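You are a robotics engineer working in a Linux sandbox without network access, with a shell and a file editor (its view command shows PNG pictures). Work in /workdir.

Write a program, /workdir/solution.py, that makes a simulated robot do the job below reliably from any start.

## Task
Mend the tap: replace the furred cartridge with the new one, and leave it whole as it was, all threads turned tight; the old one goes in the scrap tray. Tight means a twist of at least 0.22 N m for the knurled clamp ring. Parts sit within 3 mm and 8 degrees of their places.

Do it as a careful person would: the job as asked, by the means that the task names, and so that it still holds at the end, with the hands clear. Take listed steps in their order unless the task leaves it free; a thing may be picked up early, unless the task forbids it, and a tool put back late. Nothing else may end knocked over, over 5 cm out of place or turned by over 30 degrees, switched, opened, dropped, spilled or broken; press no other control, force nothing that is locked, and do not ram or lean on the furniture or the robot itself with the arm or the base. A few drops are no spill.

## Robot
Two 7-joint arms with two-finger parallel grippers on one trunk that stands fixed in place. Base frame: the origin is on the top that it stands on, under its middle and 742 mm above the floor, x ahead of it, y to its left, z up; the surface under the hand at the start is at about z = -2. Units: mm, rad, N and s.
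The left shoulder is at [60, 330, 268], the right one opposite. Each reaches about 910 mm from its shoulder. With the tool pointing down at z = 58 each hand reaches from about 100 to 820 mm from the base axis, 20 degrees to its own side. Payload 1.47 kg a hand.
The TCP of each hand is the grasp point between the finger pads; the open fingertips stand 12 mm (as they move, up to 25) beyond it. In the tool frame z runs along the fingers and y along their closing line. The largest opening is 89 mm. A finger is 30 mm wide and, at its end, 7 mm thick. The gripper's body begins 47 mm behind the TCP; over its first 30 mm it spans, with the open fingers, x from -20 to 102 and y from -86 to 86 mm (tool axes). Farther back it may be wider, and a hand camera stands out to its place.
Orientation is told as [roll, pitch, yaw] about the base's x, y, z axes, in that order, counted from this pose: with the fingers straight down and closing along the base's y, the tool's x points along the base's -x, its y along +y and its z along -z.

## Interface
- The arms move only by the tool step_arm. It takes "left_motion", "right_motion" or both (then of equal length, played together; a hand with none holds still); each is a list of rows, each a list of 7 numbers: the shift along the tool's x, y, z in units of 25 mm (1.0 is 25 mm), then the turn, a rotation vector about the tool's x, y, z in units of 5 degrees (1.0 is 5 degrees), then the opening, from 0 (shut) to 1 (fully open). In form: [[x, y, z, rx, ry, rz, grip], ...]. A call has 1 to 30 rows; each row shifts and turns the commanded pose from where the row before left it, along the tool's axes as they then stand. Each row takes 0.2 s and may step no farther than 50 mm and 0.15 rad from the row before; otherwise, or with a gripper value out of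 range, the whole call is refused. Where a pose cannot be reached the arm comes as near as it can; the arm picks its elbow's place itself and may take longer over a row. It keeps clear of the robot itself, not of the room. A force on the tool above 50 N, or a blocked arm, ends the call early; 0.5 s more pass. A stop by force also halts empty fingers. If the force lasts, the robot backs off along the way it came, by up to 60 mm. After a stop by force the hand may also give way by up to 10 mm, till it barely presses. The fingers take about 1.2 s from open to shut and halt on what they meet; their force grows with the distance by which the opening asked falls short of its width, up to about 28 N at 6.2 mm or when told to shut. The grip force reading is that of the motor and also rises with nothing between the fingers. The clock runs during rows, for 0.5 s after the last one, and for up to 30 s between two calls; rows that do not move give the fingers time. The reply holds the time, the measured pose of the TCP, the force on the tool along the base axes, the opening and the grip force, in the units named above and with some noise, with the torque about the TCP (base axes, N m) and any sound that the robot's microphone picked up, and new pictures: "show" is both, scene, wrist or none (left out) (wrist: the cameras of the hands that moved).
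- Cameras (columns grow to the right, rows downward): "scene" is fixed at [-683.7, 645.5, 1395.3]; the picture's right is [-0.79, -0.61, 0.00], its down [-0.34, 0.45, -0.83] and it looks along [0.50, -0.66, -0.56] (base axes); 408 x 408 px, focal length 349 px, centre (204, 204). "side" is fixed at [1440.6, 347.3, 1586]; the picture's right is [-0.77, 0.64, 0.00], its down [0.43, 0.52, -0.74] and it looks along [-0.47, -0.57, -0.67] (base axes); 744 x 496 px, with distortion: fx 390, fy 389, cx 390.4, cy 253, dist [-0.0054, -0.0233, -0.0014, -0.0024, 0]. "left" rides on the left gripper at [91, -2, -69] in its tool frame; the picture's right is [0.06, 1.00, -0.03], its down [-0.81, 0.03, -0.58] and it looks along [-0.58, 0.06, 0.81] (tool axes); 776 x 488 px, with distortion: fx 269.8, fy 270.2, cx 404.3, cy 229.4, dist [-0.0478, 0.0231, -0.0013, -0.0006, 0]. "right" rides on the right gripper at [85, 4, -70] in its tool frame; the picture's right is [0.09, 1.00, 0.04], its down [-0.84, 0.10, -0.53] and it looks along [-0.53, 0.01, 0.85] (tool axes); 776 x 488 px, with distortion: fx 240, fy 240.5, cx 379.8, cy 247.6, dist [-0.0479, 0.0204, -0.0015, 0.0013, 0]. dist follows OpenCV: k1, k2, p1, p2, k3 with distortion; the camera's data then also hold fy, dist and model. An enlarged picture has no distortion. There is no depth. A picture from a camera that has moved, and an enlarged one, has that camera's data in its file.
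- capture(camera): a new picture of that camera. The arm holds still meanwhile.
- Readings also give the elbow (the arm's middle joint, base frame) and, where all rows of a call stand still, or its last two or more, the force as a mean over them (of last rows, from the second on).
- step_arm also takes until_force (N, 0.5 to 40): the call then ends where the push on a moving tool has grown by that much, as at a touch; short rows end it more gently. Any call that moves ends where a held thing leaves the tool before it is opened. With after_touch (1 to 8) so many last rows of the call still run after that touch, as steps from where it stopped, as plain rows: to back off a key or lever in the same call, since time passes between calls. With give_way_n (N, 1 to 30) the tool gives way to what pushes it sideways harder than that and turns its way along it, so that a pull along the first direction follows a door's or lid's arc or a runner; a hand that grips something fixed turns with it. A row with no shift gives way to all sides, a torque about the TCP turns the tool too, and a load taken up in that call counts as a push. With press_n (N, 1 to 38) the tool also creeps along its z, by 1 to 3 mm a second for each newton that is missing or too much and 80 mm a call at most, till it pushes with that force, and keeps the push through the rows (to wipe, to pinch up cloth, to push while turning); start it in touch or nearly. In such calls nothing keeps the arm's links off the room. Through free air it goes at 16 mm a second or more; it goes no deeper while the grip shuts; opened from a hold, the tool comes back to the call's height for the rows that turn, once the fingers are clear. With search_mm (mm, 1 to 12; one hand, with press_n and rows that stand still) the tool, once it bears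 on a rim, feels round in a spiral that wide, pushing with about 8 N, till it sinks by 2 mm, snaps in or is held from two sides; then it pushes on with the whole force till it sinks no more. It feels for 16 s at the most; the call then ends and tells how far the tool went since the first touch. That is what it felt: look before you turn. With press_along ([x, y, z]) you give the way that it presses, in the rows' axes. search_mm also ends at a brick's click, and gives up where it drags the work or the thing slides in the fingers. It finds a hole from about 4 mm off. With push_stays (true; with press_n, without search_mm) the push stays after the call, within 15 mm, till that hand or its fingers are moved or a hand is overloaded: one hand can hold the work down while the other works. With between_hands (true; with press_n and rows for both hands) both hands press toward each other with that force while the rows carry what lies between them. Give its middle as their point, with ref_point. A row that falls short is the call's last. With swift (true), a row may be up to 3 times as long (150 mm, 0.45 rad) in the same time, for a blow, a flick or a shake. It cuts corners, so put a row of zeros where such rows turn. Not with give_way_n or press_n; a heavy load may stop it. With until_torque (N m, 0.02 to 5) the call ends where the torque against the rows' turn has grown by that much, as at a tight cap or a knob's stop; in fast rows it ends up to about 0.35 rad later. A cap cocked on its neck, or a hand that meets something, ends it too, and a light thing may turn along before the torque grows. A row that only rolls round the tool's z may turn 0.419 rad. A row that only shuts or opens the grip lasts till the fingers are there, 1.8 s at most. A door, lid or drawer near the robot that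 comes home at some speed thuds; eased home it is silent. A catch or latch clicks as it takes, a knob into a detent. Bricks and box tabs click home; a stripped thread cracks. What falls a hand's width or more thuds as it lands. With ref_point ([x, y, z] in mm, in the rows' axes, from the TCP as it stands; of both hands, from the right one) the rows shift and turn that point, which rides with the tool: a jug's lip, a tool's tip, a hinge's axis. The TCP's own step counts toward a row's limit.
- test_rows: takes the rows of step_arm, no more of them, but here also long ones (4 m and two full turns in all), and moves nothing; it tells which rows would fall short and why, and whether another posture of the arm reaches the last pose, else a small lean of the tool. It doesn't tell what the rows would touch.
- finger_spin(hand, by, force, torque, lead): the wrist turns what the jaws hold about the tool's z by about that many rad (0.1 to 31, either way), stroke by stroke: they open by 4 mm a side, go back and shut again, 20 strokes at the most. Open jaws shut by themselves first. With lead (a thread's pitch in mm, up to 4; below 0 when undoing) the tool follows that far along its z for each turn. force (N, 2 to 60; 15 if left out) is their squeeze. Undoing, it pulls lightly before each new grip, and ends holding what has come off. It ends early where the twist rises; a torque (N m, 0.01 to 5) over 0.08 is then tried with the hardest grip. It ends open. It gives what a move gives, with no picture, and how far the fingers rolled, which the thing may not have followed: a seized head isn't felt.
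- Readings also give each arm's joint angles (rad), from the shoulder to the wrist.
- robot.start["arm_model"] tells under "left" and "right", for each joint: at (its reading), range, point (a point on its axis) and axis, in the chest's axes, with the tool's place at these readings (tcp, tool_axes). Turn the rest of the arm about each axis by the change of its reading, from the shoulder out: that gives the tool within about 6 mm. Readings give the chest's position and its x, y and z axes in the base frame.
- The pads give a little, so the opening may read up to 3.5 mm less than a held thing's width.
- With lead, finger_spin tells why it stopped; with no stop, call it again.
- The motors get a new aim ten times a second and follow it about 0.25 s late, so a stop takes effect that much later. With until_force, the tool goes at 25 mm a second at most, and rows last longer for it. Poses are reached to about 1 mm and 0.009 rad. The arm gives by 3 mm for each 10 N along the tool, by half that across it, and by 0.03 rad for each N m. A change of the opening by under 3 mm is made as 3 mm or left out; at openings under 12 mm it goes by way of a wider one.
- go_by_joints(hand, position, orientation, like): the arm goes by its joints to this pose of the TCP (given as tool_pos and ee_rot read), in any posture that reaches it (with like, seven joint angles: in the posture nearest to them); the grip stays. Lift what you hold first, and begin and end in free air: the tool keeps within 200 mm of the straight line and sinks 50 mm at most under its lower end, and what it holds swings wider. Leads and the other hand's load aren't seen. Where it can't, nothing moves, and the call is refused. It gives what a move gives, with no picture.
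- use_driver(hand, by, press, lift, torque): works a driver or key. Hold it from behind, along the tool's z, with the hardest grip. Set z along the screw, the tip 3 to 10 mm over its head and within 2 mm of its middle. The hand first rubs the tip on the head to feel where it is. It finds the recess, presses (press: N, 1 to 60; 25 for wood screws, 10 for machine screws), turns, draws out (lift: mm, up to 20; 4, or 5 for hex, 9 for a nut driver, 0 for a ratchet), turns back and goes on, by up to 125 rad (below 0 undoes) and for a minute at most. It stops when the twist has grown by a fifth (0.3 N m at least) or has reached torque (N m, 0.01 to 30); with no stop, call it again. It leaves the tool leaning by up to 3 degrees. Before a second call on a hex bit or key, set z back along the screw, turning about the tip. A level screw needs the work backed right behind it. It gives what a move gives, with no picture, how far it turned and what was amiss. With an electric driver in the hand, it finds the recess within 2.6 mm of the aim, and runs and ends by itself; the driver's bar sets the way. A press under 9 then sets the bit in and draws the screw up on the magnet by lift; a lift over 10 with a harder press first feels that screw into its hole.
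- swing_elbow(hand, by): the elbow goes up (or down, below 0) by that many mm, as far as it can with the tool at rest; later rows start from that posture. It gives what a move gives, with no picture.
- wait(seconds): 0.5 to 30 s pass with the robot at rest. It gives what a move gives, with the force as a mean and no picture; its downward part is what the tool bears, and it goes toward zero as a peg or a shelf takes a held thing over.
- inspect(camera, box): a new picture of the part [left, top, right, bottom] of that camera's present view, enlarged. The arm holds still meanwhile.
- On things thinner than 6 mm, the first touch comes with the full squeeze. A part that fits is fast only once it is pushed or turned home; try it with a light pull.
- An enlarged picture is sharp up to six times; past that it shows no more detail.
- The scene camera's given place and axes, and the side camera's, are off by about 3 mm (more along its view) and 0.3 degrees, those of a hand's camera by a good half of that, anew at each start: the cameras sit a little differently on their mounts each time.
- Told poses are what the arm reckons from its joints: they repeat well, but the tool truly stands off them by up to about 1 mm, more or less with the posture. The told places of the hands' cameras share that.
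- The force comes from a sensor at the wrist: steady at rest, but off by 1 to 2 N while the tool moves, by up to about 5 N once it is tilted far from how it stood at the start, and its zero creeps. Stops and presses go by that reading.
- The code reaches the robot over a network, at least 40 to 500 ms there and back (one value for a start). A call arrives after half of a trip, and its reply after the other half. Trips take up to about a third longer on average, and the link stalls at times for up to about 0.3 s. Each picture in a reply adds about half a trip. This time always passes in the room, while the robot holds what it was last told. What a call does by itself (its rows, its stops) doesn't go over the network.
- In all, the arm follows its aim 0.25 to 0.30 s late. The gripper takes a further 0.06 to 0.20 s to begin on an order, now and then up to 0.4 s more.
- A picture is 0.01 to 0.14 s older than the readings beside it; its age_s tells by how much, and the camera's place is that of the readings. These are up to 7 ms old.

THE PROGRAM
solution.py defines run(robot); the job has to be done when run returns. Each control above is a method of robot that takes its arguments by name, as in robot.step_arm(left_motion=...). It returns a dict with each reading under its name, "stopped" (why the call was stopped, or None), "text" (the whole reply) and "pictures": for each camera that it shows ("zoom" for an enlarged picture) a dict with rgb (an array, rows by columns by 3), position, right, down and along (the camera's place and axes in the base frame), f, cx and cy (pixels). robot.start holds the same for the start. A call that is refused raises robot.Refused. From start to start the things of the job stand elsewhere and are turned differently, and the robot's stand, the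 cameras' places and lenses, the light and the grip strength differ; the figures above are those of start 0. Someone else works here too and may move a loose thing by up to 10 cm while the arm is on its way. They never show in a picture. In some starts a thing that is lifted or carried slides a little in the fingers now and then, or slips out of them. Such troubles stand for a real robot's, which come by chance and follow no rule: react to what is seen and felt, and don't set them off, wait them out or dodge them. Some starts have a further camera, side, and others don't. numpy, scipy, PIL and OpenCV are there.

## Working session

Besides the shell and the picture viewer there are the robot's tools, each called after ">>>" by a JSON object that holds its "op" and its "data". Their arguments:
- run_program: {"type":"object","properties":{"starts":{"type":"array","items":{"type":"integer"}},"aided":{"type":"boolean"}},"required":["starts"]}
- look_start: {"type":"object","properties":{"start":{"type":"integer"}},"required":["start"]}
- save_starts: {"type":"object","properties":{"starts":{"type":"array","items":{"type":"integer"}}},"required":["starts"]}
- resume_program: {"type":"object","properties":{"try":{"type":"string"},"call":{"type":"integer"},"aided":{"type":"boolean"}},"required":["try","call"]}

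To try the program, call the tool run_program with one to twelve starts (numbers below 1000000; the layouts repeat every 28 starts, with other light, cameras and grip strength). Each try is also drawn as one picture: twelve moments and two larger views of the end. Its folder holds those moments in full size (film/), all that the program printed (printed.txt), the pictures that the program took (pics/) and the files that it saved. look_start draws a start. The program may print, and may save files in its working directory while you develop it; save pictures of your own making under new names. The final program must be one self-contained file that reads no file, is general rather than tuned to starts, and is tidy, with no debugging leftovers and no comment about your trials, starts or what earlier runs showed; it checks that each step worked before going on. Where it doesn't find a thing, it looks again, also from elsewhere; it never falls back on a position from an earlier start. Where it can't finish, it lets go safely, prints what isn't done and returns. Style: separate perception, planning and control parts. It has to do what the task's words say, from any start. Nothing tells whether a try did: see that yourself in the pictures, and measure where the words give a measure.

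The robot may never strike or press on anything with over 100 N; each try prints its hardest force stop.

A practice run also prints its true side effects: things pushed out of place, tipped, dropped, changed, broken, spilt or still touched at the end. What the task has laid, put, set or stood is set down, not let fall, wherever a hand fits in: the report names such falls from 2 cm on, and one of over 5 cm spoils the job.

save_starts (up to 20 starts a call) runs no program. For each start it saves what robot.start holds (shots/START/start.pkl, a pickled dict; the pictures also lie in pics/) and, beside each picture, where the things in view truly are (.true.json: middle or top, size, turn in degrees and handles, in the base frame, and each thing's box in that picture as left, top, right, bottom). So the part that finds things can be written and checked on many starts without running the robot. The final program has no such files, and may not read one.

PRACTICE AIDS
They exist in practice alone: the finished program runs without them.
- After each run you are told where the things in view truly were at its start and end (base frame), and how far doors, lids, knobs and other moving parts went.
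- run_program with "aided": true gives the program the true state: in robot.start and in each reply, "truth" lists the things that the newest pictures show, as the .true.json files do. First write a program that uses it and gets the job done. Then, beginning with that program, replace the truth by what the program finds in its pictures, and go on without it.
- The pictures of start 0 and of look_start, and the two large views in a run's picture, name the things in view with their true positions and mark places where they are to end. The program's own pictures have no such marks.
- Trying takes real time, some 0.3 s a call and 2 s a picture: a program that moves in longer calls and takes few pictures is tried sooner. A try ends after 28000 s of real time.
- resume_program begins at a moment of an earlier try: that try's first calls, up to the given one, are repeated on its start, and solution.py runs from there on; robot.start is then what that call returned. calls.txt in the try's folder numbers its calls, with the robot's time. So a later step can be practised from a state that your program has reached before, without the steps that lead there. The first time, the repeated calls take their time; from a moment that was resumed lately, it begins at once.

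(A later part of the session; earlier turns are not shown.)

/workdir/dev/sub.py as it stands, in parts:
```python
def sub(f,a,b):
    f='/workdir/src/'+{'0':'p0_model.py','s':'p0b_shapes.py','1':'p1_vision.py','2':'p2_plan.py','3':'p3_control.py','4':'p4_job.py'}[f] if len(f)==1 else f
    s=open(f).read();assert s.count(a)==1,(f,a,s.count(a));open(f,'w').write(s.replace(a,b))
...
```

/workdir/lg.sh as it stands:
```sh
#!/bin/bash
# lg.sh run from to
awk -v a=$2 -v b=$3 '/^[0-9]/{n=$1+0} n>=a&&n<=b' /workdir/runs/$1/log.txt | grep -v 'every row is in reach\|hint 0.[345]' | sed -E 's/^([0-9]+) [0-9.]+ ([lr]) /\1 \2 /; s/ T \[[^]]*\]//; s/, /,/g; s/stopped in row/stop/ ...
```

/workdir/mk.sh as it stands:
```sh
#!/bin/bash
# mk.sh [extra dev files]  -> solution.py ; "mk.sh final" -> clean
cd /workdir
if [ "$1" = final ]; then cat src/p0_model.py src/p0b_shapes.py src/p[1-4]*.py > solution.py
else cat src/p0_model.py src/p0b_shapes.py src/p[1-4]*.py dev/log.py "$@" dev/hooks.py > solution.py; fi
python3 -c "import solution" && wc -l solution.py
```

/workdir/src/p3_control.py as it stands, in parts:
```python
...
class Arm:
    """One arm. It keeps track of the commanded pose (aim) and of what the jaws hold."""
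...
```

```bash
cd /workdir && cat src/p1_vision.py
```

```text
# ======================================================================================
# Perception
# ======================================================================================

CELL = 3.0
PLAN = np.stack(np.meshgrid(np.arange(-100, 850, CELL), np.arange(-950, 950, CELL), 0.0, indexing="ij"), -1)[:, :, 0]


def cells(points):
    index = np.rint((points[..., :2] - PLAN[0, 0, :2]) / CELL).astype(int)
    return index[..., 0].clip(0, PLAN.shape[0] - 1), index[..., 1].clip(0, PLAN.shape[1] - 1)


def footprint(points):
    """The cells of the plan that lie between the points."""
    hull = cv2.convexHull(np.rint((points[:, 1::-1] - PLAN[0, 0, 1::-1]) / CELL).astype(np.int32))
    return cv2.fillConvexPoly(np.zeros(PLAN.shape[:2], np.uint8), hull, 1) > 0


def sample(image, pixels):
    """An image's values at a table of pixel places; zero beyond its border."""
    pixels = pixels.astype(np.float32)
    return cv2.remap(image, pixels[..., 0], pixels[..., 1], cv2.INTER_LINEAR)


def blur(image, sigma):
    return cv2.GaussianBlur(image, (0, 0), sigma)


def gradients(lab):
    return [cv2.Sobel(blur(lab, 0.8), -1, dx, 1 - dx, scale=1 / 8) for dx in (1, 0)]


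def edge_strength(gx, gy, nx, ny):
    """How much the colour changes along a normal, and not across it."""
    along, across = (np.sqrt(np.einsum("...c,...c", g, g)) for g in (gx * nx + gy * ny, gy * nx - gx * ny))
    return along, np.maximum(along - 1.5 * across, 0)


class View:
    """An undistorted picture with its camera's pose and the things that stand in its way."""

    def __init__(self, picture, camera, tool, cover):
        self.rgb, self.f = np.ascontiguousarray(picture["rgb"]), picture["f"]
        self.centre = np.array([picture["cx"], picture["cy"]]) - 0.5
        self.camera, self.tool, self.cover = camera, tool, cover
        self.maps = {}

    @cached_property
    def lab(self):
        return cv2.cvtColor(self.rgb.astype(np.float32) / 255, cv2.COLOR_RGB2Lab)

    @cached_property
    def gradients(self):
        return gradients(self.lab)

    def project(self, points):
        local = (points - self.camera.p) @ self.camera.R
        return self.centre + self.f * local[..., :2] / np.maximum(local[..., 2:], 1.0)

    def ray(self, pixel):
        return unit(self.camera.R @ (*(pixel - self.centre), self.f))

    def at_level(self, pixel, z):
        ray = self.ray(pixel)
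        return self.camera.p + ray * (z - self.camera.p[2]) / min(ray[2], -1e-3)

    def pixels_per_mm(self, point):
        return self.f / max((point - self.camera.p) @ self.camera.R[:, 2], 50.0)

    def shows(self, points):
        pixels = self.project(points)
        shown = np.all((pixels > 3) & (pixels < np.array(self.rgb.shape[1::-1]) - 4), axis=-1)
        for shape, pose in self.cover:
            shown[shown] = ~shape.hides(pose, points[shown], self.camera.p)
        return shown

    def contour(self, shape, pose, every=1, entire=False):
        """The visible contour of a thing, or its entire one: points in the room, their pixels and normals."""
        points, tangents = shape.contour(pose, self.camera.p, every)
        shown = slice(None) if entire else self.shows(pose.apply(points))
        points, ahead = pose.apply(points[shown]), pose.apply((points + tangents)[shown])
        pixels = self.project(points)
        return points, pixels, unit(self.project(ahead) - pixels)[:, ::-1] * (1, -1)

    def edges_near(self, pixels, normals, spread):
        """For each contour pixel, how far off along its normal an edge lies, and how surely."""
        reach = math.ceil(2.5 * spread) + 1
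        steps = np.arange(-reach, reach + 1)
        places = pixels[:, None] + steps[:, None] * normals[:, None]
        change, clean = edge_strength(*(sample(g, places) for g in self.gradients), *normals.T[..., None, None])
        left, middle, right = change[:, :-2], change[:, 1:-1], change[:, 2:]
        peak = (middle > left) & (middle >= right)
        offset = steps[1:-1] + peak * (right - left) / np.maximum(4 * middle - 2 * left - 2 * right, 1e-6)
        strength = clean[:, 1:-1] ** 2
        weight = peak * strength / (strength + 1.0) * np.exp(-0.5 * (offset / spread) ** 2)
        return (weight ** 2 * offset).sum(axis=1) / ((weight ** 2).sum(axis=1) + 1e-9), weight.max(axis=1)

    def on_edges(self, shape, pose, mm):
        """The normals along a thing's contour, and how surely each of them lies about that near to an edge."""
        _, pixels, normals = self.contour(shape, pose, every=2, entire=True)
        return normals, self.edges_near(pixels, normals, max(1.0, mm * self.pixels_per_mm(pose.p)))[1]

    def support(self, shape, pose, mm=1.5):
        return self.on_edges(shape, pose, mm)[1].mean()

    def evenness(self, shape, pose):
        """1 if a thing's contour finds edges in all directions alike, 0 if it finds only parallel ones."""
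        normals, weight = self.on_edges(shape, pose, 0.5)
        return linalg.eigvalsh(normals.T * weight @ normals, normals.T @ normals)[0] / max(weight.mean(), 1e-3)

    def tint(self, points):
        colours = sample(self.rgb, self.project(points)[None])[0] + 8.0
        return np.median(np.log(colours[:, 1] / colours[:, 2]))

    def edge_maps(self, shrink):
        """For eight directions, how much more edge each place has than its surroundings."""
        if shrink not in self.maps:
            gx, gy = gradients(cv2.resize(self.lab, None, fx=1 / shrink, fy=1 / shrink, interpolation=cv2.INTER_AREA))
            maps = []
            for angle in np.arange(8) * math.pi / 8:
                strength = edge_strength(gx, gy, math.cos(angle), math.sin(angle))[1]
                near = blur(cv2.dilate(strength / (strength + 1.5), np.ones((3, 3))), 0.8)
                maps.append(np.pad(near - 0.7 * blur(near, 8), 1))
            self.maps[shrink] = np.array(maps)
        return self.maps[shrink]


@dataclass
class Sighting:
    score: float
    pose: Pose
    scale: float = 1.0


def ranked(sightings):
    return sorted(sightings, key=lambda sighting: -sighting.score)


def best_of(sightings):
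    return max(sightings, key=lambda sighting: sighting.score, default=Sighting(0.0, Pose.upright(0 * UP)))


def fit(shape, guess, views, doubt, axes=np.eye(3), spread=2.0, size_doubt=0.0):
    """Moves a thing's contour onto the edges in the views.

    doubt tells how far the guess may be off along and about the axes. The score is the share of
    the contour that lies on edges.
    """
    pose, change, score, scale = guess, np.zeros(7), 0.0, shape.scale
    prior = np.diag(1 / np.maximum([*doubt, size_doubt], 1e-6) ** 2)
    for mm in (*np.geomspace(spread, 0.35, 10), 0.35):
        matrix, pull, support = prior.copy(), -prior @ change, []
        for view in views:
            points, pixels, normals = view.contour(shape, pose)
            if len(points) < 15:
                continue
            tolerance = max(1.0, mm * view.pixels_per_mm(points.mean(axis=0)))
            offset, weight = view.edges_near(pixels, normals, tolerance)
            moves = [*axes.T, *(np.cross(axis, points - pose.p) for axis in axes.T), points - pose.p]
            slopes = np.array([((view.project(points + m / 1e3) - pixels) * normals).sum(axis=1) for m in moves]) * 1e3
            matrix += slopes * weight @ slopes.T / tolerance ** 2
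            pull += slopes * weight @ offset / tolerance ** 2
            support.extend(weight)
        change += np.linalg.solve(matrix, pull)
        pose = Pose(guess.p + axes @ change[:3], turn(axes @ change[3:6]) @ guess.R)
        shape = Shape(shape.solids, scale * (1 + change[6]))
        score = sum(support) / max(len(support), 80)
    return Sighting(score, pose, shape.scale)


def scan(shape, guess, views, radius):
    """Slides a thing's contour over the pictures and gives the level shift that suits it best."""
    span = np.linspace(-radius, radius, 41)
    shifts, total = np.stack(np.meshgrid(span, span, 0.0), -1)[:, :, 0], np.zeros((41, 41))
    for view in views:
        points, pixels, normals = view.contour(shape, guess, every=2, entire=radius > 20)
        if len(points) < 25:
            return Sighting(0.0, guess)
        middle = np.median(points, axis=0)
        density = view.pixels_per_mm(middle)
        shrink, stride = max(1, round(density / 1.2)), 1 + (radius > 20)
        maps = view.edge_maps(shrink)
        reach = math.ceil(1.2 * radius * density / shrink / stride)
        steps = stride * np.arange(-reach, reach + 1)
        columns, rows = np.rint((pixels.T + 0.5) / shrink + 0.5).astype(int)[..., None] + steps
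        directions = np.rint(np.arctan2(normals[:, 1], normals[:, 0]) * 8 / math.pi).astype(int) % 8
        scores = maps[directions[:, None, None], rows.clip(0, maps.shape[1] - 1)[:, :, None],
                      columns.clip(0, maps.shape[2] - 1)[:, None]].sum(axis=0) / (len(points) + 20)
        total += sample(scores, reach + (view.project(middle + shifts) - view.project(middle)) / shrink / stride)
    return Sighting(total.max(), Pose(guess.p + shifts.reshape(-1, 3)[total.argmax()], guess.R), shape.scale)


def search(shape, guesses, view, radius, doubt, axes=np.eye(3), count=4):
    """Looks for a thing around the guesses and fits the likeliest finds."""
    rough = ranked(scan(shape, guess, [view], radius) for guess in guesses)
    return best_of(fit(shape, s.pose, [view], doubt, axes) for s in rough[:count])


def ways_up(part):
    """Orientations all round in which a part may come to rest; a tall one doesn't stand on its head."""
    golden_angle = math.pi * (3 - math.sqrt(5))
    return [turn(math.acos(rise) * heading(i * golden_angle)) for i, rise in enumerate(np.linspace(1, -1, 240))
            if rise > -0.75 or part.top < part.width]


def search_any_way_up(part, scale, spot, views, radius, count):
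    """Looks for a part that rests near a spot: first for its round body, then for its turn about that."""
    body, whole = Shape(part.solids[:1] if part.keyed else part.solids, scale), Shape(part.solids, scale)
    middle = body.points.mean(axis=0)

    def fitted(shape, guess):
        """A find counts for less if it is much hidden, floats or sinks, has a wrong colour or is mere lines."""
        found = fit(shape, guess, views, (5, 5, 1, 0.2, 0.2, 0.2))
        shown = np.mean([view.shows(view.contour(shape, found.pose, 3, True)[0]).mean() for view in views])
        gap = abs(found.pose.apply(body.points)[:, 2].min() - spot[2])
        tint = np.mean([view.tint(found.pose.apply(0.8 * body.points[::5] + 0.2 * middle)) for view in views])
        trust = min(shown / 0.8, 1) * np.interp(gap, (3, 12), (1, 0.75)) * (part.tint[0] < tint < part.tint[1])
        trust *= min(0.3 + np.mean([view.evenness(shape, found.pose) for view in views]), 1)
        return Sighting(found.score * trust, found.pose)

    guesses = [Pose(spot - at_height(R @ middle, (body.points @ R[2]).min()), R) for R in ways_up(part)]
    rough = [scan(body, guess, views, radius) for guess in guesses]
    found = ranked(fitted(body, s.pose) for s in [rough[0], rough[-1], *ranked(rough[1:-1])[:count]])
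    end_for_end = Pose(np.ptp(body.points[:, 2]) * UP, TOOL_DOWN)
    found = ranked(found + [fitted(body, s.pose @ end_for_end) for s in found[:count // 4]])
    if not part.keyed or found[0].score < 0.25:
        return found[0]
    turns = [max((s.pose @ Pose.upright(0 * UP, i * math.pi / 45) for i in range(90)),
                 key=lambda pose: sum(view.support(whole, pose) for view in views)) for s in found[:1 + count // 2]]
    fits = [fitted(whole, pose) for pose in turns]
    return best_of(Sighting(min(s.score, 0.1 + np.mean([view.support(body, s.pose, 0.35) for view in views])), s.pose)
                   for s in fits)


def from_above(view, z):
    """The picture as a plan of the level z, in log colours, and where it shows that level."""
    image, eye = sample(view.rgb.astype(np.float32) + 8, view.project(PLAN + z * UP)), view.camera.p
    shown = image[..., 0] > 7.9
    for rays in (points - eye for shape, pose in view.cover for points in shape.pieces(pose)):
        shown &= ~footprint(eye + rays * (z - eye[2]) / np.minimum(rays[:, 2:], -10))
    return np.log(np.maximum(image, 8)), ndimage.minimum_filter(shown, 7)


def table_top(views, z):
    """The cells of the plan where two views show the same grain at the table's level."""
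    grains = []
    for view in views:
        image, shown = from_above(view, z)
        tint = image[..., 2] - image[..., 0]
        grain = blur(tint, 1.2) - blur(tint, 4)
        grains.append(shown * grain / np.sqrt(blur(grain ** 2, 3) + 1e-6))
    alike = np.max([blur(a * b, 7) / np.sqrt(blur(a * a, 7) * blur(b * b, 7) + 0.02)
                    for a, b in itertools.combinations(grains, 2)], axis=0)
    labels, _ = ndimage.label(alike > 0.65)
    return labels == np.bincount(labels.flat, minlength=2)[1:].argmax() + 1


def greyness(image):
    return np.clip(image[..., 2] - image[..., 0], 0.05, 0.35)


def redness(image):
    return np.clip(image[..., 0] - image[..., 1], 0.15, 0.55)


def blueness(image):
    return (np.clip(image[..., 2] - image[..., 0], 0.8, 1.3) - 0.8) * (image[..., 2] > -0.5)


def oddness(image):
    """How much a place differs from the table by its colour or by sharp edges."""
    grey = image.mean(axis=-1)
    return np.clip(np.linalg.norm(image - grey[..., None], axis=-1) + 1.5 * abs(grey - blur(grey, 1.5)), 0.1, 0.32)


def patches(views, top, z, tint, size, count=1):
    """Rectangles at the level z over the table top that stand out from it by a tint, the plainest first."""
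    zone = footprint(PLAN[top])
    level, weight = np.zeros((2, *top.shape), np.float32)
    for view in views:
        image, shown = from_above(view, z)
        if np.any(shown & top):
            level += shown * tint(image - np.median(image[shown & top], axis=0))
            weight += shown
    span = np.arange(-(max(size) // CELL), max(size) // CELL + 1) * CELL
    yaws = np.arange(0, math.pi, 0.06) if size[0] != size[1] else [0.0]
    scores = []
    for yaw in yaws:
        x, y, _ = np.tensordot(turn(-yaw * UP)[:, :2], np.meshgrid(span, span, indexing="ij"), 1)
        beyond = np.maximum(abs(x) - size[0] / 2, abs(y) - size[1] / 2)
        means, shares = [], []
        for kernel in (beyond < 0, (beyond > 0) & (beyond < 25)):
            total, share = (cv2.filter2D(a, -1, kernel / kernel.sum()) for a in (level, weight))
            means.append(total / np.maximum(share, 1e-3))
            shares.append(share)
        scores.append((means[0] - means[1]) * (np.minimum(*shares) > 0.5) * zone)
    score, turned, found = np.max(scores, axis=0), np.argmax(scores, axis=0), []
    for _ in range(count):
        cell = np.unravel_index(score.argmax(), score.shape)
        found.append(Sighting(score[cell], Pose.upright(PLAN[cell] + z * UP, yaws[turned[cell]])))
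        score[np.linalg.norm(PLAN - PLAN[cell], axis=-1) < 30 + min(size) / 2] = 0
    return found


def find_tap(views, top, parts):
    """The tap's pose and size, from its grey plate and then its whole contour."""
    def near(p):
        return sorted(views, key=lambda view: apart(view.camera.p, p))[:3]

    rough = []
    for patch in patches(views, top, PLATE_TOP, greyness, PLATE_SIZE, 6):
        for yaw, scale in itertools.product((patch.pose.yaw, patch.pose.yaw + math.pi), np.arange(0.87, 1.2, 0.035)):
            guess = Pose.upright(at_height(patch.pose.p - PLATE_MIDDLE * scale * heading(yaw), 0), yaw)
            rough.append(scan(tap_shape(parts, scale), guess, near(guess.p), 20))
    fits = [fit(tap_shape(parts, s.scale), s.pose, near(s.pose.p), (15, 15, 8, 0, 0, 0.1), spread=8, size_doubt=0.05)
            for s in ranked(rough)[:3] if s.score > 0.62]
    return best_of(fits) if fits else None


def find_tray(views, top, table):
    found, = patches(views, top, table + 0.8 * TRAY_RIM, redness, TRAY_SIZE)
    return Pose(at_height(found.pose.p, table + TRAY_FLOOR), found.pose.R) if found.score > 0.1 else None


def find_new_cartridge(views, top, table):
    found, = patches(views, top, table + 40, blueness, (30, 30))
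    return found.pose.p if found.score > 0.08 else None


def calibrate(shape, views, poses, top, touched):
    """Finds how the camera truly sits on the hand, with the tap's pose and size.

    poses tells where each view saw the tap; the point on its axis at the height top was felt at
    the height touched. Gives the camera's correction and a sighting of the tap.
    """
    points = [pose.inverse().apply(view.contour(shape, pose, 5)[0]) for view, pose in zip(views, poses)]
    seen = [(view.camera.inverse() @ pose).apply(p) for view, pose, p in zip(views, poses, points)]

    def unpack(x):
        return Pose(x[:3], turn(x[3:6] / 1e3)), poses[0] @ Pose(x[6:9], turn(x[9:12] / 1e3)), 1 + x[12] / 1e3

    def misses(x):
        correction, tap, growth = unpack(x)
        rows = [x[:3] / 3, x[3:6] / 4, tap.R[:2, 2] / 0.003, [(tap.apply(growth * top * UP)[2] - touched) / 0.1]]
        for view, p, target in zip(views, points, seen):
            local = ((view.camera @ correction).inverse() @ tap).apply(growth * p)
            rows.append(((local[:, :2] / local[:, 2:] - target[:, :2] / target[:, 2:]) / 0.003).ravel())
        return np.concatenate(rows)

    correction, tap, growth = unpack(optimize.least_squares(misses, np.zeros(13), loss="soft_l1").x)
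    return correction, Sighting(1.0, tap, shape.scale * growth)
```

View /workdir/runs/040_start320/film.png

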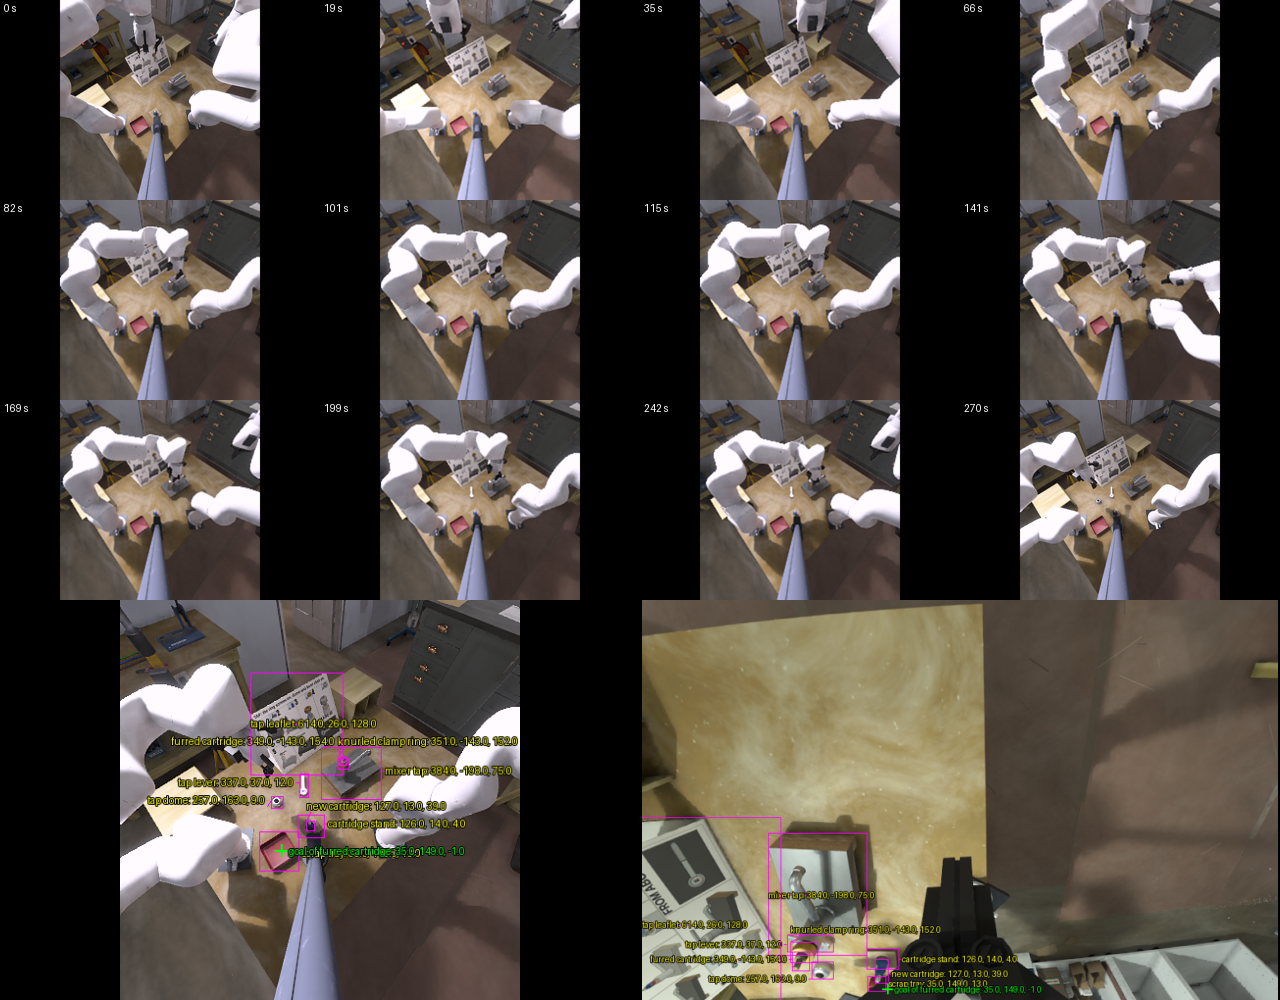

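```bash
cd /workdir && cat dev/sub.py && python3 - <<'E'
import sys; sys.path.insert(0,'dev')
from sub import sub
sub('2','''HAND_BALLS = np.array([(0, 0, 0, 35), (0, -35, -40, 35), (0, 35, -40, 35), (0, 0, -95, 62), (85, 0, -80, 45),
                       (0, 0, -170, 52)])
''','''HAND_BALLS = np.array([(0, 0, 0, 35), (0, -35, -40, 35), (0, 35, -40, 35), (0, 0, -95, 62), (85, 0, -80, 45),
                       (0, 0, -170, 52)])   # the hand's bulk: middles in the tool's axes, and radii
''')
E
cat > dev/x4.py <<'E'

_ease=Arm.ease_off
Arm.ease_off=lambda self,way,step,slack: False if slack==2 and way>10 else _ease(self,way,step,slack)
E
./mk.sh dev/x4.py
```

```text
def sub(f,a,b):
    f='/workdir/src/'+{'0':'p0_model.py','s':'p0b_shapes.py','1':'p1_vision.py','2':'p2_plan.py','3':'p3_control.py','4':'p4_job.py'}[f] if len(f)==1 else f
    s=open(f).read();assert s.count(a)==1,(f,a,s.count(a));open(f,'w').write(s.replace(a,b))
def cut(f,a,b,new):
    f='/workdir/src/'+{'0':'p0_model.py','s':'p0b_shapes.py','1':'p1_vision.py','2':'p2_plan.py','3':'p3_control.py','4':'p4_job.py'}[f]
    s=open(f).read();i=s.index(a);j=s.index(b,i) if b else len(s);open(f,'w').write(s[:i]+new+s[j:])
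2010 solution.py
```

>>> {"op": "run_program", "data": {"starts": [326,327,328,329,330,331,332,334,335,336,338,339], "aided": true}}

```text
start 326: the program ran to its end; ended at 904 s after 506 calls; force stops 0; side effects: none; picture: runs/041_start326/film.png
truly, at the start (base frame, mm): mixer tap middle [260.0, 172.0, 74.0], turned 92.0 degrees; new cartridge middle [129.0, -27.0, 36.0], turned -175.0 degrees; tap dome middle [262.0, 104.0, 159.0], turned 92.0 degrees; tap lever middle [261.0, 144.0, 194.0], turned 92.0 degrees; scrap tray top [125.0, -170.0, -6.0], turned 91.0 degrees
truly, at the end (base frame, mm): mixer tap middle [260.0, 172.0, 74.0], turned 92.0 degrees; new cartridge middle [264.0, 104.0, 158.0], turned 89.0 degrees; tap dome middle [262.0, 103.0, 159.0], turned 90.0 degrees; tap lever middle [262.0, 143.0, 194.0], turned 91.0 degrees; furred cartridge middle [133.0, -154.0, 29.0], turned 93.0 degrees; scrap tray top [125.0, -170.0, -6.0], turned 91.0 degrees
[500] The tap is mended.
[505] real 952 cpu 53

start 327: the program ran to its end; ended at 1131 s after 592 calls; force stops 0; side effects: none; picture: runs/041_start327/film.png
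truly, at the start (base frame, mm): mixer tap middle [312.0, -367.0, 81.0], turned -24.0 degrees; new cartridge middle [227.0, 50.0, 43.0], turned -105.0 degrees; tap dome middle [251.0, -340.0, 165.0], turned -24.0 degrees; tap lever middle [287.0, -356.0, 199.0], turned -24.0 degrees; scrap tray top [198.0, 224.0, 2.0], turned -55.0 degrees; tap leaflet middle [647.0, -253.0, 130.0], turned -88.0 degrees
truly, at the end (base frame, mm): mixer tap middle [311.0, -368.0, 81.0], turned -23.0 degrees; new cartridge middle [249.0, -342.0, 163.0], turned -23.0 degrees; tap dome middle [249.0, -341.0, 165.0], turned -24.0 degrees; tap lever middle [285.0, -357.0, 199.0], turned -23.0 degrees; furred cartridge middle [214.0, 212.0, 36.0], turned 34.0 degrees; scrap tray top [198.0, 224.0, 2.0], turned -55.0 degrees
[68] the part left the fingers
[80] found lever tilt 175 z 26
[502] the part left the fingers
[515] found lever tilt 1 z 0
[587] The tap is mended.
[592] real 1128 cpu 102

start 328: the program ran to its end; ended at 923 s after 541 calls; force stops 0; side effects: none; picture: runs/041_start328/film.png
truly, at the start (base frame, mm): mixer tap middle [270.0, -219.0, 80.0], turned -80.0 degrees; new cartridge middle [162.0, 36.0, 39.0], turned 73.0 degrees; tap dome middle [257.0, -148.0, 170.0], turned -80.0 degrees; tap lever middle [264.0, -189.0, 207.0], turned -80.0 degrees; scrap tray top [182.0, 183.0, -5.0], turned -100.0 degrees; tap leaflet middle [595.0, -262.0, 123.0], turned -91.0 degrees
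truly, at the end (base frame, mm): mixer tap middle [270.0, -219.0, 80.0], turned -80.0 degrees; new cartridge middle [255.0, -148.0, 168.0], turned -80.0 degrees; tap dome middle [257.0, -148.0, 170.0], turned -81.0 degrees; tap lever middle [264.0, -190.0, 207.0], turned -80.0 degrees; scrap tray top [182.0, 183.0, -5.0], turned -100.0 degrees
[229] the furred cartridge found nothing to stand on
[536] The tap is mended.
[541] real 981 cpu 60

start 329: the program ran to its end; ended at 1160 s after 580 calls; force stops 0; side effects: none; picture: runs/041_start329/film.png
truly, at the start (base frame, mm): mixer tap middle [242.0, -225.0, 76.0], turned -83.0 degrees; new cartridge middle [166.0, 22.0, 38.0], turned -128.0 degrees; tap dome middle [235.0, -156.0, 162.0], turned -83.0 degrees; tap lever middle [239.0, -196.0, 197.0], turned -83.0 degrees; scrap tray top [164.0, 163.0, -4.0], turned -86.0 degrees; cartridge stand middle [167.0, 21.0, 1.0], turned -73.0 degrees; tap leaflet middle [550.0, -289.0, 124.0], turned -85.0 degrees
truly, at the end (base frame, mm): mixer tap middle [241.0, -225.0, 76.0], turned -83.0 degrees; new cartridge middle [231.0, -157.0, 161.0], turned -83.0 degrees; tap dome middle [233.0, -157.0, 162.0], turned -82.0 degrees; tap lever middle [238.0, -197.0, 197.0], turned -83.0 degrees; furred cartridge middle [174.0, 150.0, 30.0], turned -112.0 degrees; scrap tray top [164.0, 163.0, -4.0], turned -86.0 degrees
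[171] the part left the fingers
[183] found clamp ring tilt 1 z 61
[575] The tap is mended.
[580] real 1169 cpu 89

start 330: the program ran to its end; ended at 993 s after 514 calls; force stops 0; side effects: none; picture: runs/041_start330/film.png
truly, at the start (base frame, mm): mixer tap middle [197.0, -104.0, 75.0], turned -62.0 degrees; new cartridge middle [152.0, 235.0, 38.0], turned 164.0 degrees; tap dome middle [166.0, -46.0, 158.0], turned -62.0 degrees; tap lever middle [184.0, -80.0, 192.0], turned -62.0 degrees; scrap tray top [216.0, 461.0, -3.0], turned -59.0 degrees; tap leaflet middle [597.0, -68.0, 126.0], turned -92.0 degrees
truly, at the end (base frame, mm): mixer tap middle [197.0, -104.0, 75.0], turned -61.0 degrees; new cartridge middle [164.0, -46.0, 157.0], turned -62.0 degrees; tap dome middle [165.0, -46.0, 158.0], turned -61.0 degrees; tap lever middle [183.0, -80.0, 192.0], turned -62.0 degrees; furred cartridge middle [216.0, 472.0, 31.0], turned 64.0 degrees; scrap tray top [216.0, 461.0, -2.0], turned -59.0 degrees
[509] The tap is mended.
[514] real 1021 cpu 57

start 331: the program ran to its end; ended at 1030 s after 563 calls; force stops 0; side effects: none; picture: runs/041_start331/film.png
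truly, at the start (base frame, mm): mixer tap middle [318.0, -191.0, 80.0], turned -97.0 degrees; new cartridge middle [222.0, 67.0, 42.0], turned 14.0 degrees; tap dome middle [326.0, -122.0, 167.0], turned -97.0 degrees; tap lever middle [321.0, -162.0, 203.0], turned -97.0 degrees; scrap tray top [249.0, 228.0, -1.0], turned -69.0 degrees; cartridge stand middle [222.0, 68.0, 5.0], turned -95.0 degrees; scrap tray middle [249.0, 228.0, 12.0], turned -69.0 degrees
truly, at the end (base frame, mm): mixer tap middle [318.0, -190.0, 80.0], turned -96.0 degrees; new cartridge middle [324.0, -121.0, 166.0], turned -96.0 degrees; tap dome middle [325.0, -121.0, 167.0], turned -93.0 degrees; tap lever middle [321.0, -161.0, 203.0], turned -97.0 degrees; furred cartridge middle [263.0, 218.0, 34.0], turned -64.0 degrees; scrap tray top [249.0, 228.0, -1.0], turned -69.0 degrees
[217] the part left the fingers
[229] found furred cartridge tilt 0 z 2
[352] the part left the fingers
[364] found clamp ring tilt 0 z 2
[558] The tap is mended.
[563] real 1113 cpu 121

start 332: the program ran to its end; ended at 1103 s after 593 calls; force stops 0; side effects: none; picture: runs/041_start332/film.png
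truly, at the start (base frame, mm): mixer tap middle [185.0, -143.0, 77.0], turned -95.0 degrees; new cartridge middle [288.0, 192.0, 40.0], turned -100.0 degrees; tap dome middle [190.0, -76.0, 162.0], turned -95.0 degrees; tap lever middle [187.0, -115.0, 196.0], turned -95.0 degrees; scrap tray top [333.0, 360.0, -2.0], turned -101.0 degrees; cartridge stand middle [289.0, 191.0, 4.0], turned -72.0 degrees
truly, at the end (base frame, mm): mixer tap middle [184.0, -142.0, 77.0], turned -95.0 degrees; new cartridge middle [188.0, -75.0, 160.0], turned -96.0 degrees; tap dome middle [190.0, -75.0, 162.0], turned -95.0 degrees; tap lever middle [186.0, -114.0, 196.0], turned -95.0 degrees; furred cartridge middle [333.0, 353.0, 32.0], turned -13.0 degrees; scrap tray top [333.0, 360.0, -2.0], turned -101.0 degrees
[76] the part left the fingers
[100] found lever tilt 174 z 25
[525] something is in the way under the lever
[539] found lever tilt 0 z 0
[588] The tap is mended.
[593] real 1141 cpu 117

start 334: the program ran to its end; ended at 1012 s after 561 calls; force stops 0; side effects: none; picture: runs/041_start334/film.png
truly, at the start (base frame, mm): mixer tap middle [222.0, -79.0, 73.0], turned -35.0 degrees; new cartridge middle [188.0, 267.0, 36.0], turned 76.0 degrees; tap dome middle [168.0, -42.0, 154.0], turned -35.0 degrees; tap lever middle [199.0, -64.0, 188.0], turned -35.0 degrees; scrap tray top [199.0, 447.0, -4.0], turned -123.0 degrees; tap leaflet middle [640.0, 28.0, 124.0], turned -86.0 degrees; cartridge stand middle [187.0, 267.0, 1.0], turned -111.0 degrees
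truly, at the end (base frame, mm): mixer tap middle [221.0, -79.0, 73.0], turned -35.0 degrees; new cartridge middle [166.0, -43.0, 153.0], turned -34.0 degrees; tap dome middle [167.0, -42.0, 154.0], turned -30.0 degrees; tap lever middle [198.0, -64.0, 188.0], turned -35.0 degrees; furred cartridge middle [219.0, 458.0, 29.0], turned 88.0 degrees; scrap tray top [199.0, 447.0, -4.0], turned -123.0 degrees
[556] The tap is mended.
[561] real 1080 cpu 61

start 335: the program ran to its end; ended at 1094 s after 522 calls; force stops 0; side effects: none; picture: runs/041_start335/film.png
truly, at the start (base frame, mm): mixer tap middle [260.0, 179.0, 72.0], turned 85.0 degrees; new cartridge middle [195.0, -197.0, 36.0], turned 85.0 degrees; tap dome middle [255.0, 114.0, 154.0], turned 85.0 degrees; tap lever middle [258.0, 152.0, 187.0], turned 85.0 degrees; scrap tray top [233.0, -338.0, -4.0], turned 78.0 degrees
truly, at the end (base frame, mm): mixer tap middle [260.0, 179.0, 72.0], turned 85.0 degrees; new cartridge middle [256.0, 114.0, 152.0], turned 85.0 degrees; tap dome middle [255.0, 114.0, 154.0], turned 86.0 degrees; tap lever middle [258.0, 152.0, 187.0], turned 85.0 degrees; furred cartridge middle [239.0, -331.0, 28.0], turned 17.0 degrees; scrap tray top [233.0, -338.0, -4.0], turned 78.0 degrees
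[181] the arm does not reach a pose
[517] The tap is mended.
[522] real 1116 cpu 55

start 336: the program ran to its end; ended at 1060 s after 507 calls; force stops 0; side effects: none; picture: runs/041_start336/film.png
truly, at the start (base frame, mm): mixer tap middle [259.0, -230.0, 80.0], turned -98.0 degrees; new cartridge middle [193.0, 71.0, 43.0], turned 38.0 degrees; tap dome middle [268.0, -163.0, 164.0], turned -98.0 degrees; tap lever middle [263.0, -202.0, 198.0], turned -98.0 degrees; scrap tray top [194.0, 239.0, 2.0], turned -90.0 degrees; tap leaflet middle [626.0, -249.0, 130.0], turned -91.0 degrees
truly, at the end (base frame, mm): mixer tap middle [259.0, -230.0, 80.0], turned -98.0 degrees; new cartridge middle [267.0, -163.0, 163.0], turned -98.0 degrees; tap dome middle [268.0, -164.0, 164.0], turned -97.0 degrees; tap lever middle [263.0, -202.0, 198.0], turned -98.0 degrees; furred cartridge middle [200.0, 221.0, 35.0], turned -63.0 degrees; scrap tray top [194.0, 239.0, 2.0], turned -90.0 degrees
[502] The tap is mended.
[507] real 1065 cpu 53

start 338: the program ran to its end; ended at 1050 s after 503 calls; force stops 0; side effects: none; picture: runs/041_start338/film.png
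truly, at the start (base frame, mm): mixer tap middle [283.0, -88.0, 76.0], turned -59.0 degrees; new cartridge middle [222.0, 300.0, 39.0], turned -24.0 degrees; tap dome middle [248.0, -31.0, 158.0], turned -59.0 degrees; tap lever middle [269.0, -64.0, 192.0], turned -59.0 degrees; scrap tray top [189.0, 507.0, -1.0], turned -64.0 degrees; tap leaflet middle [638.0, -15.0, 128.0], turned -89.0 degrees; cartridge stand middle [223.0, 301.0, 5.0], turned -79.0 degrees
truly, at the end (base frame, mm): mixer tap middle [283.0, -87.0, 76.0], turned -59.0 degrees; new cartridge middle [248.0, -32.0, 157.0], turned -59.0 degrees; tap dome middle [249.0, -31.0, 158.0], turned -59.0 degrees; tap lever middle [269.0, -64.0, 192.0], turned -59.0 degrees; furred cartridge middle [196.0, 501.0, 32.0], turned 58.0 degrees; scrap tray top [189.0, 507.0, -1.0], turned -64.0 degrees
[498] The tap is mended.
[503] real 1050 cpu 55

start 339: the program ran to its end; ended at 961 s after 511 calls; force stops 0; side effects: none; picture: runs/041_start339/film.png
truly, at the start (base frame, mm): mixer tap middle [188.0, -104.0, 76.0], turned -96.0 degrees; new cartridge middle [254.0, 241.0, 40.0], turned -55.0 degrees; tap dome middle [195.0, -39.0, 157.0], turned -96.0 degrees; tap lever middle [191.0, -77.0, 190.0], turned -96.0 degrees; scrap tray top [254.0, 400.0, 0.0], turned -90.0 degrees; cartridge stand middle [255.0, 242.0, 5.0], turned -86.0 degrees; tap leaflet middle [649.0, -122.0, 129.0], turned -84.0 degrees; scrap tray middle [254.0, 400.0, 13.0], turned -90.0 degrees
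truly, at the end (base frame, mm): mixer tap middle [188.0, -103.0, 76.0], turned -96.0 degrees; new cartridge middle [193.0, -38.0, 156.0], turned -97.0 degrees; tap dome middle [195.0, -38.0, 157.0], turned -95.0 degrees; tap lever middle [191.0, -76.0, 190.0], turned -96.0 degrees; furred cartridge middle [270.0, 415.0, 33.0], turned -3.0 degrees; scrap tray top [254.0, 400.0, 0.0], turned -90.0 degrees
[506] The tap is mended.
[511] real 1001 cpu 52
```

```bash
cd /workdir && ./lg.sh 041_start328 218 275 200; echo; ./lg.sh 041_start335 170 190 220
```

```text
218 r 30 [393.8,-481.5,418.4] [0.0,0.4,-173.4] F [0.1,0.1,-0.2] w 0.0 22.8 el 561 j-0.3,-0.3,-0.1  
219 r 12 [324.9,-660.4,417.7] [-0.5,0.0,129.6] F [0.3,-0.3,-0.2] w 0.0 22.5 el 565 j-0.6,-0.1,-0.3  
220 l 6 [257.0,-148.3,241.9] [-0.2,0.2,111.7] F [0.0,0.1,-0.8] w 24.4 27.8 el 550 j0.7,0.2,0.5  
222 l 23 [192.0,144.5,169.1] [0.1,-0.2,121.2] F [0.1,0.0,-0.5] w 24.4 28.0 el 493 j0.7,-0.9,0.2  
223 PIC 23 left scrap  rt 473
225 l 5 [185.5,166.5,168.7] [0.0,0.3,124.7] F [0.0,-0.1,-0.4] w 24.4 27.2 el 466 j0.7,-1.0,0.2  
226 PIC 24 left scrap  rt 479
# > set_down furred cartridge
227 PIC 25 left see_held furred cartridge rt 484
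# < see_held furred cartridge 0.77 err [0.2,0.7,0.5] yaw 0.4 t 1.9/2 hold [-2.1 -0.2  0.2]
228 l 6 [184.4,166.8,79.1] [-0.4,2.2,123.8] F [-0.2,0.1,-0.3] w 24.4 27.8 el 501 j0.8,-0.8,0.3  
229 l 19 [183.8,166.7,73.3] [-0.4,2.2,123.8] F [-0.1,-0.1,-0.5] w 24.4 27.4 el 502 j0.7,-0.8,0.4 {'until_force': 3.5} 
# ! set_down furred cartridge 0.77
# ! scrap  0.77
# PRINT Trying again: the furred cartridge found nothing to stand on
# > let_go furred cartridge
# > park furred cartridge
231 l 24 [425.2,-67.1,114.1] [-0.1,2.0,78.8] F [-0.2,0.1,-0.5] w 24.4 28.0 el 522 j0.4,0.4,0.4  
232 l 7 [425.2,-67.1,89.4] [-0.1,2.0,78.8] F [-0.2,-0.1,-0.4] w 24.4 28.2 el 515 j0.4,0.4,0.4 {'until_force': 5.0} 
# > set_down furred cartridge
233 PIC 26 left see_held furred cartridge rt 498
# < see_held furred cartridge 0.70 err [0.3,0.1,0.3] yaw 0.5 t 0.2/0 hold [-2.1 -0.3  0.1]
234 l 1 [424.6,-67.8,75.1] [-0.4,2.4,78.8] F [-0.1,-0.4,0.0] w 24.4 28.0 el 512 j0.4,0.4,0.4  
235 l 19 [424.7,-68.4,55.5] [-0.4,2.4,78.7] F [-0.3,0.1,0.5] w 24.4 27.7 el 504 j0.5,0.5,0.4 {'until_force': 3.5} stop 11 (left hand): ; the commanded pose now lies on the row's line,as far along as t
236 l 3 [424.4,-67.5,55.5] [-0.4,2.4,78.7] F [-0.1,-0.2,0.1] w 46.5 0.0 el 505 j0.5,0.5,0.4  
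237 l 3 [424.0,-67.7,105.6] [-0.4,2.4,78.8] F [-0.1,-0.1,-0.1] w 46.5 0.2 el 521 j0.4,0.4,0.4  
238 l 3 [424.2,-67.8,105.7] [-0.4,2.4,78.8] F [-0.2,0.0,0.0] w 68.3 0.0 el 521 j0.4,0.4,0.4  
239 l 3 [423.7,-67.6,156.2] [-0.5,2.4,78.7] F [0.0,0.1,-0.2] w 68.3 0.1 el 533 j0.4,0.3,0.4  
# > scrap 
# > in_tray 
241 l 15 [425.2,-67.9,299.6] [0.1,-0.1,132.6] F [-0.2,0.2,0.0] w 68.3 0.0 el 543 j0.5,0.2,0.4  
242 l 3 [425.2,-67.9,299.6] [0.1,-0.1,132.6] F [-0.3,0.0,0.0] w 88.8 0.0 el 543 j0.5,0.2,0.4  
243 PIC 27 left see_loose furred cartridge rt 508
# < see_loose furred cartridge 0.62 err [-1.1,0.9,-2.1] yaw 0.9 t 0.2/0
# > fetch furred cartridge
245 l 5 [422.6,-68.6,300.9] [0.1,-0.1,132.6] F [-0.1,0.0,0.1] w 88.8 0.0 el 543 j0.5,0.2,0.4  
246 PIC 28 left see_loose furred cartridge rt 512
# < see_loose furred cartridge 0.61 err [-1.1,1.3,-2.6] yaw 1.1 t 0.2/0
# > pick furred cartridge left 0.23 w25 pitch 0
248 l 15 [423.6,-67.7,106.9] [-0.2,-0.2,87.1] F [-0.4,0.0,0.2] w 45.9 0.0 el 518 j0.5,0.4,0.4  
249 r wait [325.0,-660.1,417.7] [-0.5,0.0,129.7] F [0.3,-0.3,-0.2] w 0.0 22.4 el 565 j-0.6,-0.1,-0.3 {'seconds': 0.5} 
250 PIC 29 left pick furred cartridge rt 518
251 r wait [325.0,-660.1,417.7] [-0.5,0.0,129.7] F [0.2,-0.3,-0.2] w 0.0 22.2 el 565 j-0.6,-0.1,-0.3 {'seconds': 0.5} 
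252 PIC 30 left pick furred cartridge rt 519
# > close_on furred cartridge left 0.23 w25 pitch 0
253 l 3 [424.4,-69.0,106.9] [-0.2,-0.2,86.7] F [-0.1,-0.1,0.2] w 45.9 0.0 el 518 j0.5,0.4,0.4  
254 l 3 [424.6,-67.7,107.1] [0.2,0.1,86.7] F [0.0,0.0,0.1] w 45.9 0.1 el 519 j0.5,0.4,0.4  
255 l 3 [424.7,-67.7,107.1] [0.2,0.1,86.7] F [0.1,-0.1,0.0] w 45.9 0.1 el 519 j0.5,0.4,0.4  
256 l 3 [424.3,-69.3,107.8] [-0.2,-0.2,87.2] F [-0.1,0.1,0.2] w 45.9 0.0 el 519 j0.5,0.4,0.4  
257 l 13 [423.6,-68.7,54.7] [-0.2,-0.2,87.2] F [-0.2,-0.1,0.4] w 45.9 0.0 el 502 j0.5,0.5,0.4 {'until_force': 7} 
258 l 3 [423.7,-68.8,54.9] [-0.2,-0.2,87.2] F [0.0,-0.1,0.4] w 24.9 28.0 el 502 j0.5,0.5,0.4  
259 l 3 [423.7,-68.8,54.9] [-0.2,-0.2,87.2] F [0.0,0.0,0.3] w 24.9 27.7 el 502 j0.5,0.5,0.4  
# < close_on furred cartridge 0.61 err [-0.1,1.3,0.1] yaw 0.5 t 0.0/0
260 l 6 [424.2,-69.0,75.0] [-0.3,-0.2,87.2] F [-0.2,0.0,-0.5] w 24.9 28.1 el 509 j0.5,0.5,0.4  
262 l 25 [184.9,171.3,167.4] [0.1,0.2,131.7] F [-0.2,-0.2,-0.8] w 24.9 28.1 el 455 j0.6,-1.1,0.3  
263 PIC 31 left scrap  rt 535
# > set_down furred cartridge
264 PIC 32 left see_held furred cartridge rt 539
# < see_held furred cartridge 0.76 err [-0.2,1.1,-0.1] yaw 2.0 t 0.6/1 hold [-0.1 -0.3 -0.5]
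265 l 6 [184.5,168.5,78.1] [0.0,-0.2,130.4] F [-0.3,-0.1,-0.2] w 24.9 27.5 el 505 j0.6,-0.8,0.4  
266 l 19 [185.2,168.4,58.8] [0.0,-0.2,130.4] F [-0.1,0.2,0.9] w 24.9 28.2 el 523 j0.6,-0.7,0.4 {'until_force': 3.5} stop 10 (left hand): ; the commanded pose now lies on the row's line,as far along as
267 l 3 [185.2,168.4,58.8] [0.0,-0.2,130.4] F [-0.1,0.1,0.2] w 46.5 0.1 el 523 j0.6,-0.7,0.4  
268 l 3 [184.8,168.9,109.2] [-0.1,-0.3,130.4] F [-0.1,-0.3,0.1] w 46.5 0.0 el 483 j0.6,-0.9,0.4  
# > in_tray 
270 l 8 [188.6,163.1,300.4] [-0.1,0.2,127.8] F [-0.2,-0.1,0.1] w 46.5 0.0 el 470 j0.6,-1.0,0.2  
271 l 3 [188.6,163.1,300.3] [-0.1,0.2,127.4] F [-0.2,0.0,-0.1] w 88.8 0.1 el 470 j0.6,-1.0,0.2  
272 PIC 33 left see_loose furred cartridge rt 549
# < see_loose furred cartridge 0.64 err [-1.3,1.1,-1.2] yaw -0.1 t 0.1/0
274 l 5 [197.4,171.8,300.3] [-0.1,-0.2,131.0] F [-0.3,0.0,0.3] w 88.8 0.0 el 472 j0.5,-1.0,0.2  
275 PIC 34 left in_tray  rt 553
# > fetch new cartridge

170 r 3 [254.5,113.6,174.1] [0.2,0.6,-33.4] F [0.0,-0.1,-0.4] w 56.7 0.1 el 553 j0.5,0.1,0.7  
171 r 22 [254.5,113.8,174.4] [-0.2,0.2,166.3] F [0.2,-0.2,-0.1] w 56.7 0.0 el 554 j0.7,0.1,0.5  
172 r 3 [255.2,112.9,173.6] [0.1,-0.2,166.4] F [-0.1,-0.7,-0.3] w 56.7 0.0 el 552 j0.7,0.1,0.5  
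173 r 3 [254.8,113.7,173.6] [0.2,-0.2,166.4] F [0.1,-0.3,-0.3] w 56.7 0.1 el 553 j0.7,0.1,0.5  
174 r 3 [254.8,113.6,173.6] [0.3,0.0,166.1] F [0.3,0.1,-0.1] w 45.5 27.6 el 553 j0.7,0.1,0.5  
175 r 3 [254.8,113.7,173.6] [0.6,-0.1,166.1] F [0.7,1.3,-0.1] w 45.5 27.5 el 552 j0.7,0.1,0.5  
176 r 23 [254.8,113.6,175.8] [1.1,1.3,-33.2] F [0.2,-2.8,-0.7] w 45.5 27.4 el 553 j0.5,0.1,0.7 {'give_way_n': 3} 
177 r 3 [254.6,113.7,177.6] [1.2,1.4,-33.2] F [0.1,-1.1,-0.8] w 45.5 27.5 el 555 j0.5,0.1,0.7  
178 r 3 [254.8,113.4,179.4] [1.2,1.4,-33.2] F [0.3,-0.5,-0.6] w 45.5 27.6 el 555 j0.5,0.1,0.7  
179 r 3 [254.9,113.4,181.3] [1.2,1.4,-33.2] F [-0.1,-0.5,-0.6] w 45.5 27.5 el 555 j0.5,0.1,0.7  
180 r 9 [255.2,113.5,222.2] [1.2,1.4,-33.2] F [-0.1,-0.2,-0.5] w 45.5 27.8 el 559 j0.5,0.0,0.7  
# > park clamp ring
181 test right hand would fall short: row 4,5,6,7,8 (row 4: the arm would meet the robot's body; short by 42.0 mm and 0.052 rad; another posture of the arm reaches t
# ! park clamp ring 0.83
# PRINT Trying again: the arm does not reach a pose
# > let_go clamp ring
# > park clamp ring
183 r 16 [424.2,36.3,74.0] [-0.1,0.0,-90.1] F [0.4,-0.1,-0.8] w 45.5 27.6 el 520 j0.4,0.4,0.4  
184 r 7 [424.5,37.4,50.9] [0.0,0.0,-90.0] F [-0.2,-0.9,-0.7] w 45.5 27.0 el 511 j0.4,0.4,0.4 {'until_force': 5.0} 
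# > set_down clamp ring
185 PIC 20 right see_held clamp ring rt 468
# < see_held clamp ring 0.79 err [-0.7,-0.0,0.6] yaw 0.0 t 0.6/0 hold [-0.5 -0.3  2. ]
186 r 1 [424.3,35.9,36.4] [0.1,0.6,-90.1] F [-0.1,-0.6,-0.9] w 45.5 27.1 el 507 j0.4,0.5,0.4  
187 r 18 [425.0,37.0,18.7] [0.2,0.6,-90.1] F [0.5,-0.9,-0.2] w 45.5 26.9 el 499 j0.4,0.5,0.4 {'until_force': 3.5} stop 9 (right hand): ; the commanded pose now lies on the row's line,as far along as the tool got
188 r 3 [424.9,37.1,18.6] [0.2,0.6,-90.1] F [0.2,-0.6,-0.2] w 66.8 0.0 el 499 j0.4,0.5,0.4  
189 r 3 [424.5,36.7,68.3] [0.2,0.7,-90.1] F [0.3,-0.5,-0.9] w 66.8 0.1 el 519 j0.4,0.4,0.4  
190 r 3 [424.6,36.9,68.2] [0.2,0.6,-90.1] F [0.5,-0.6,-0.8] w 88.9 0.1 el 517 j0.4,0.4,0.4  
```

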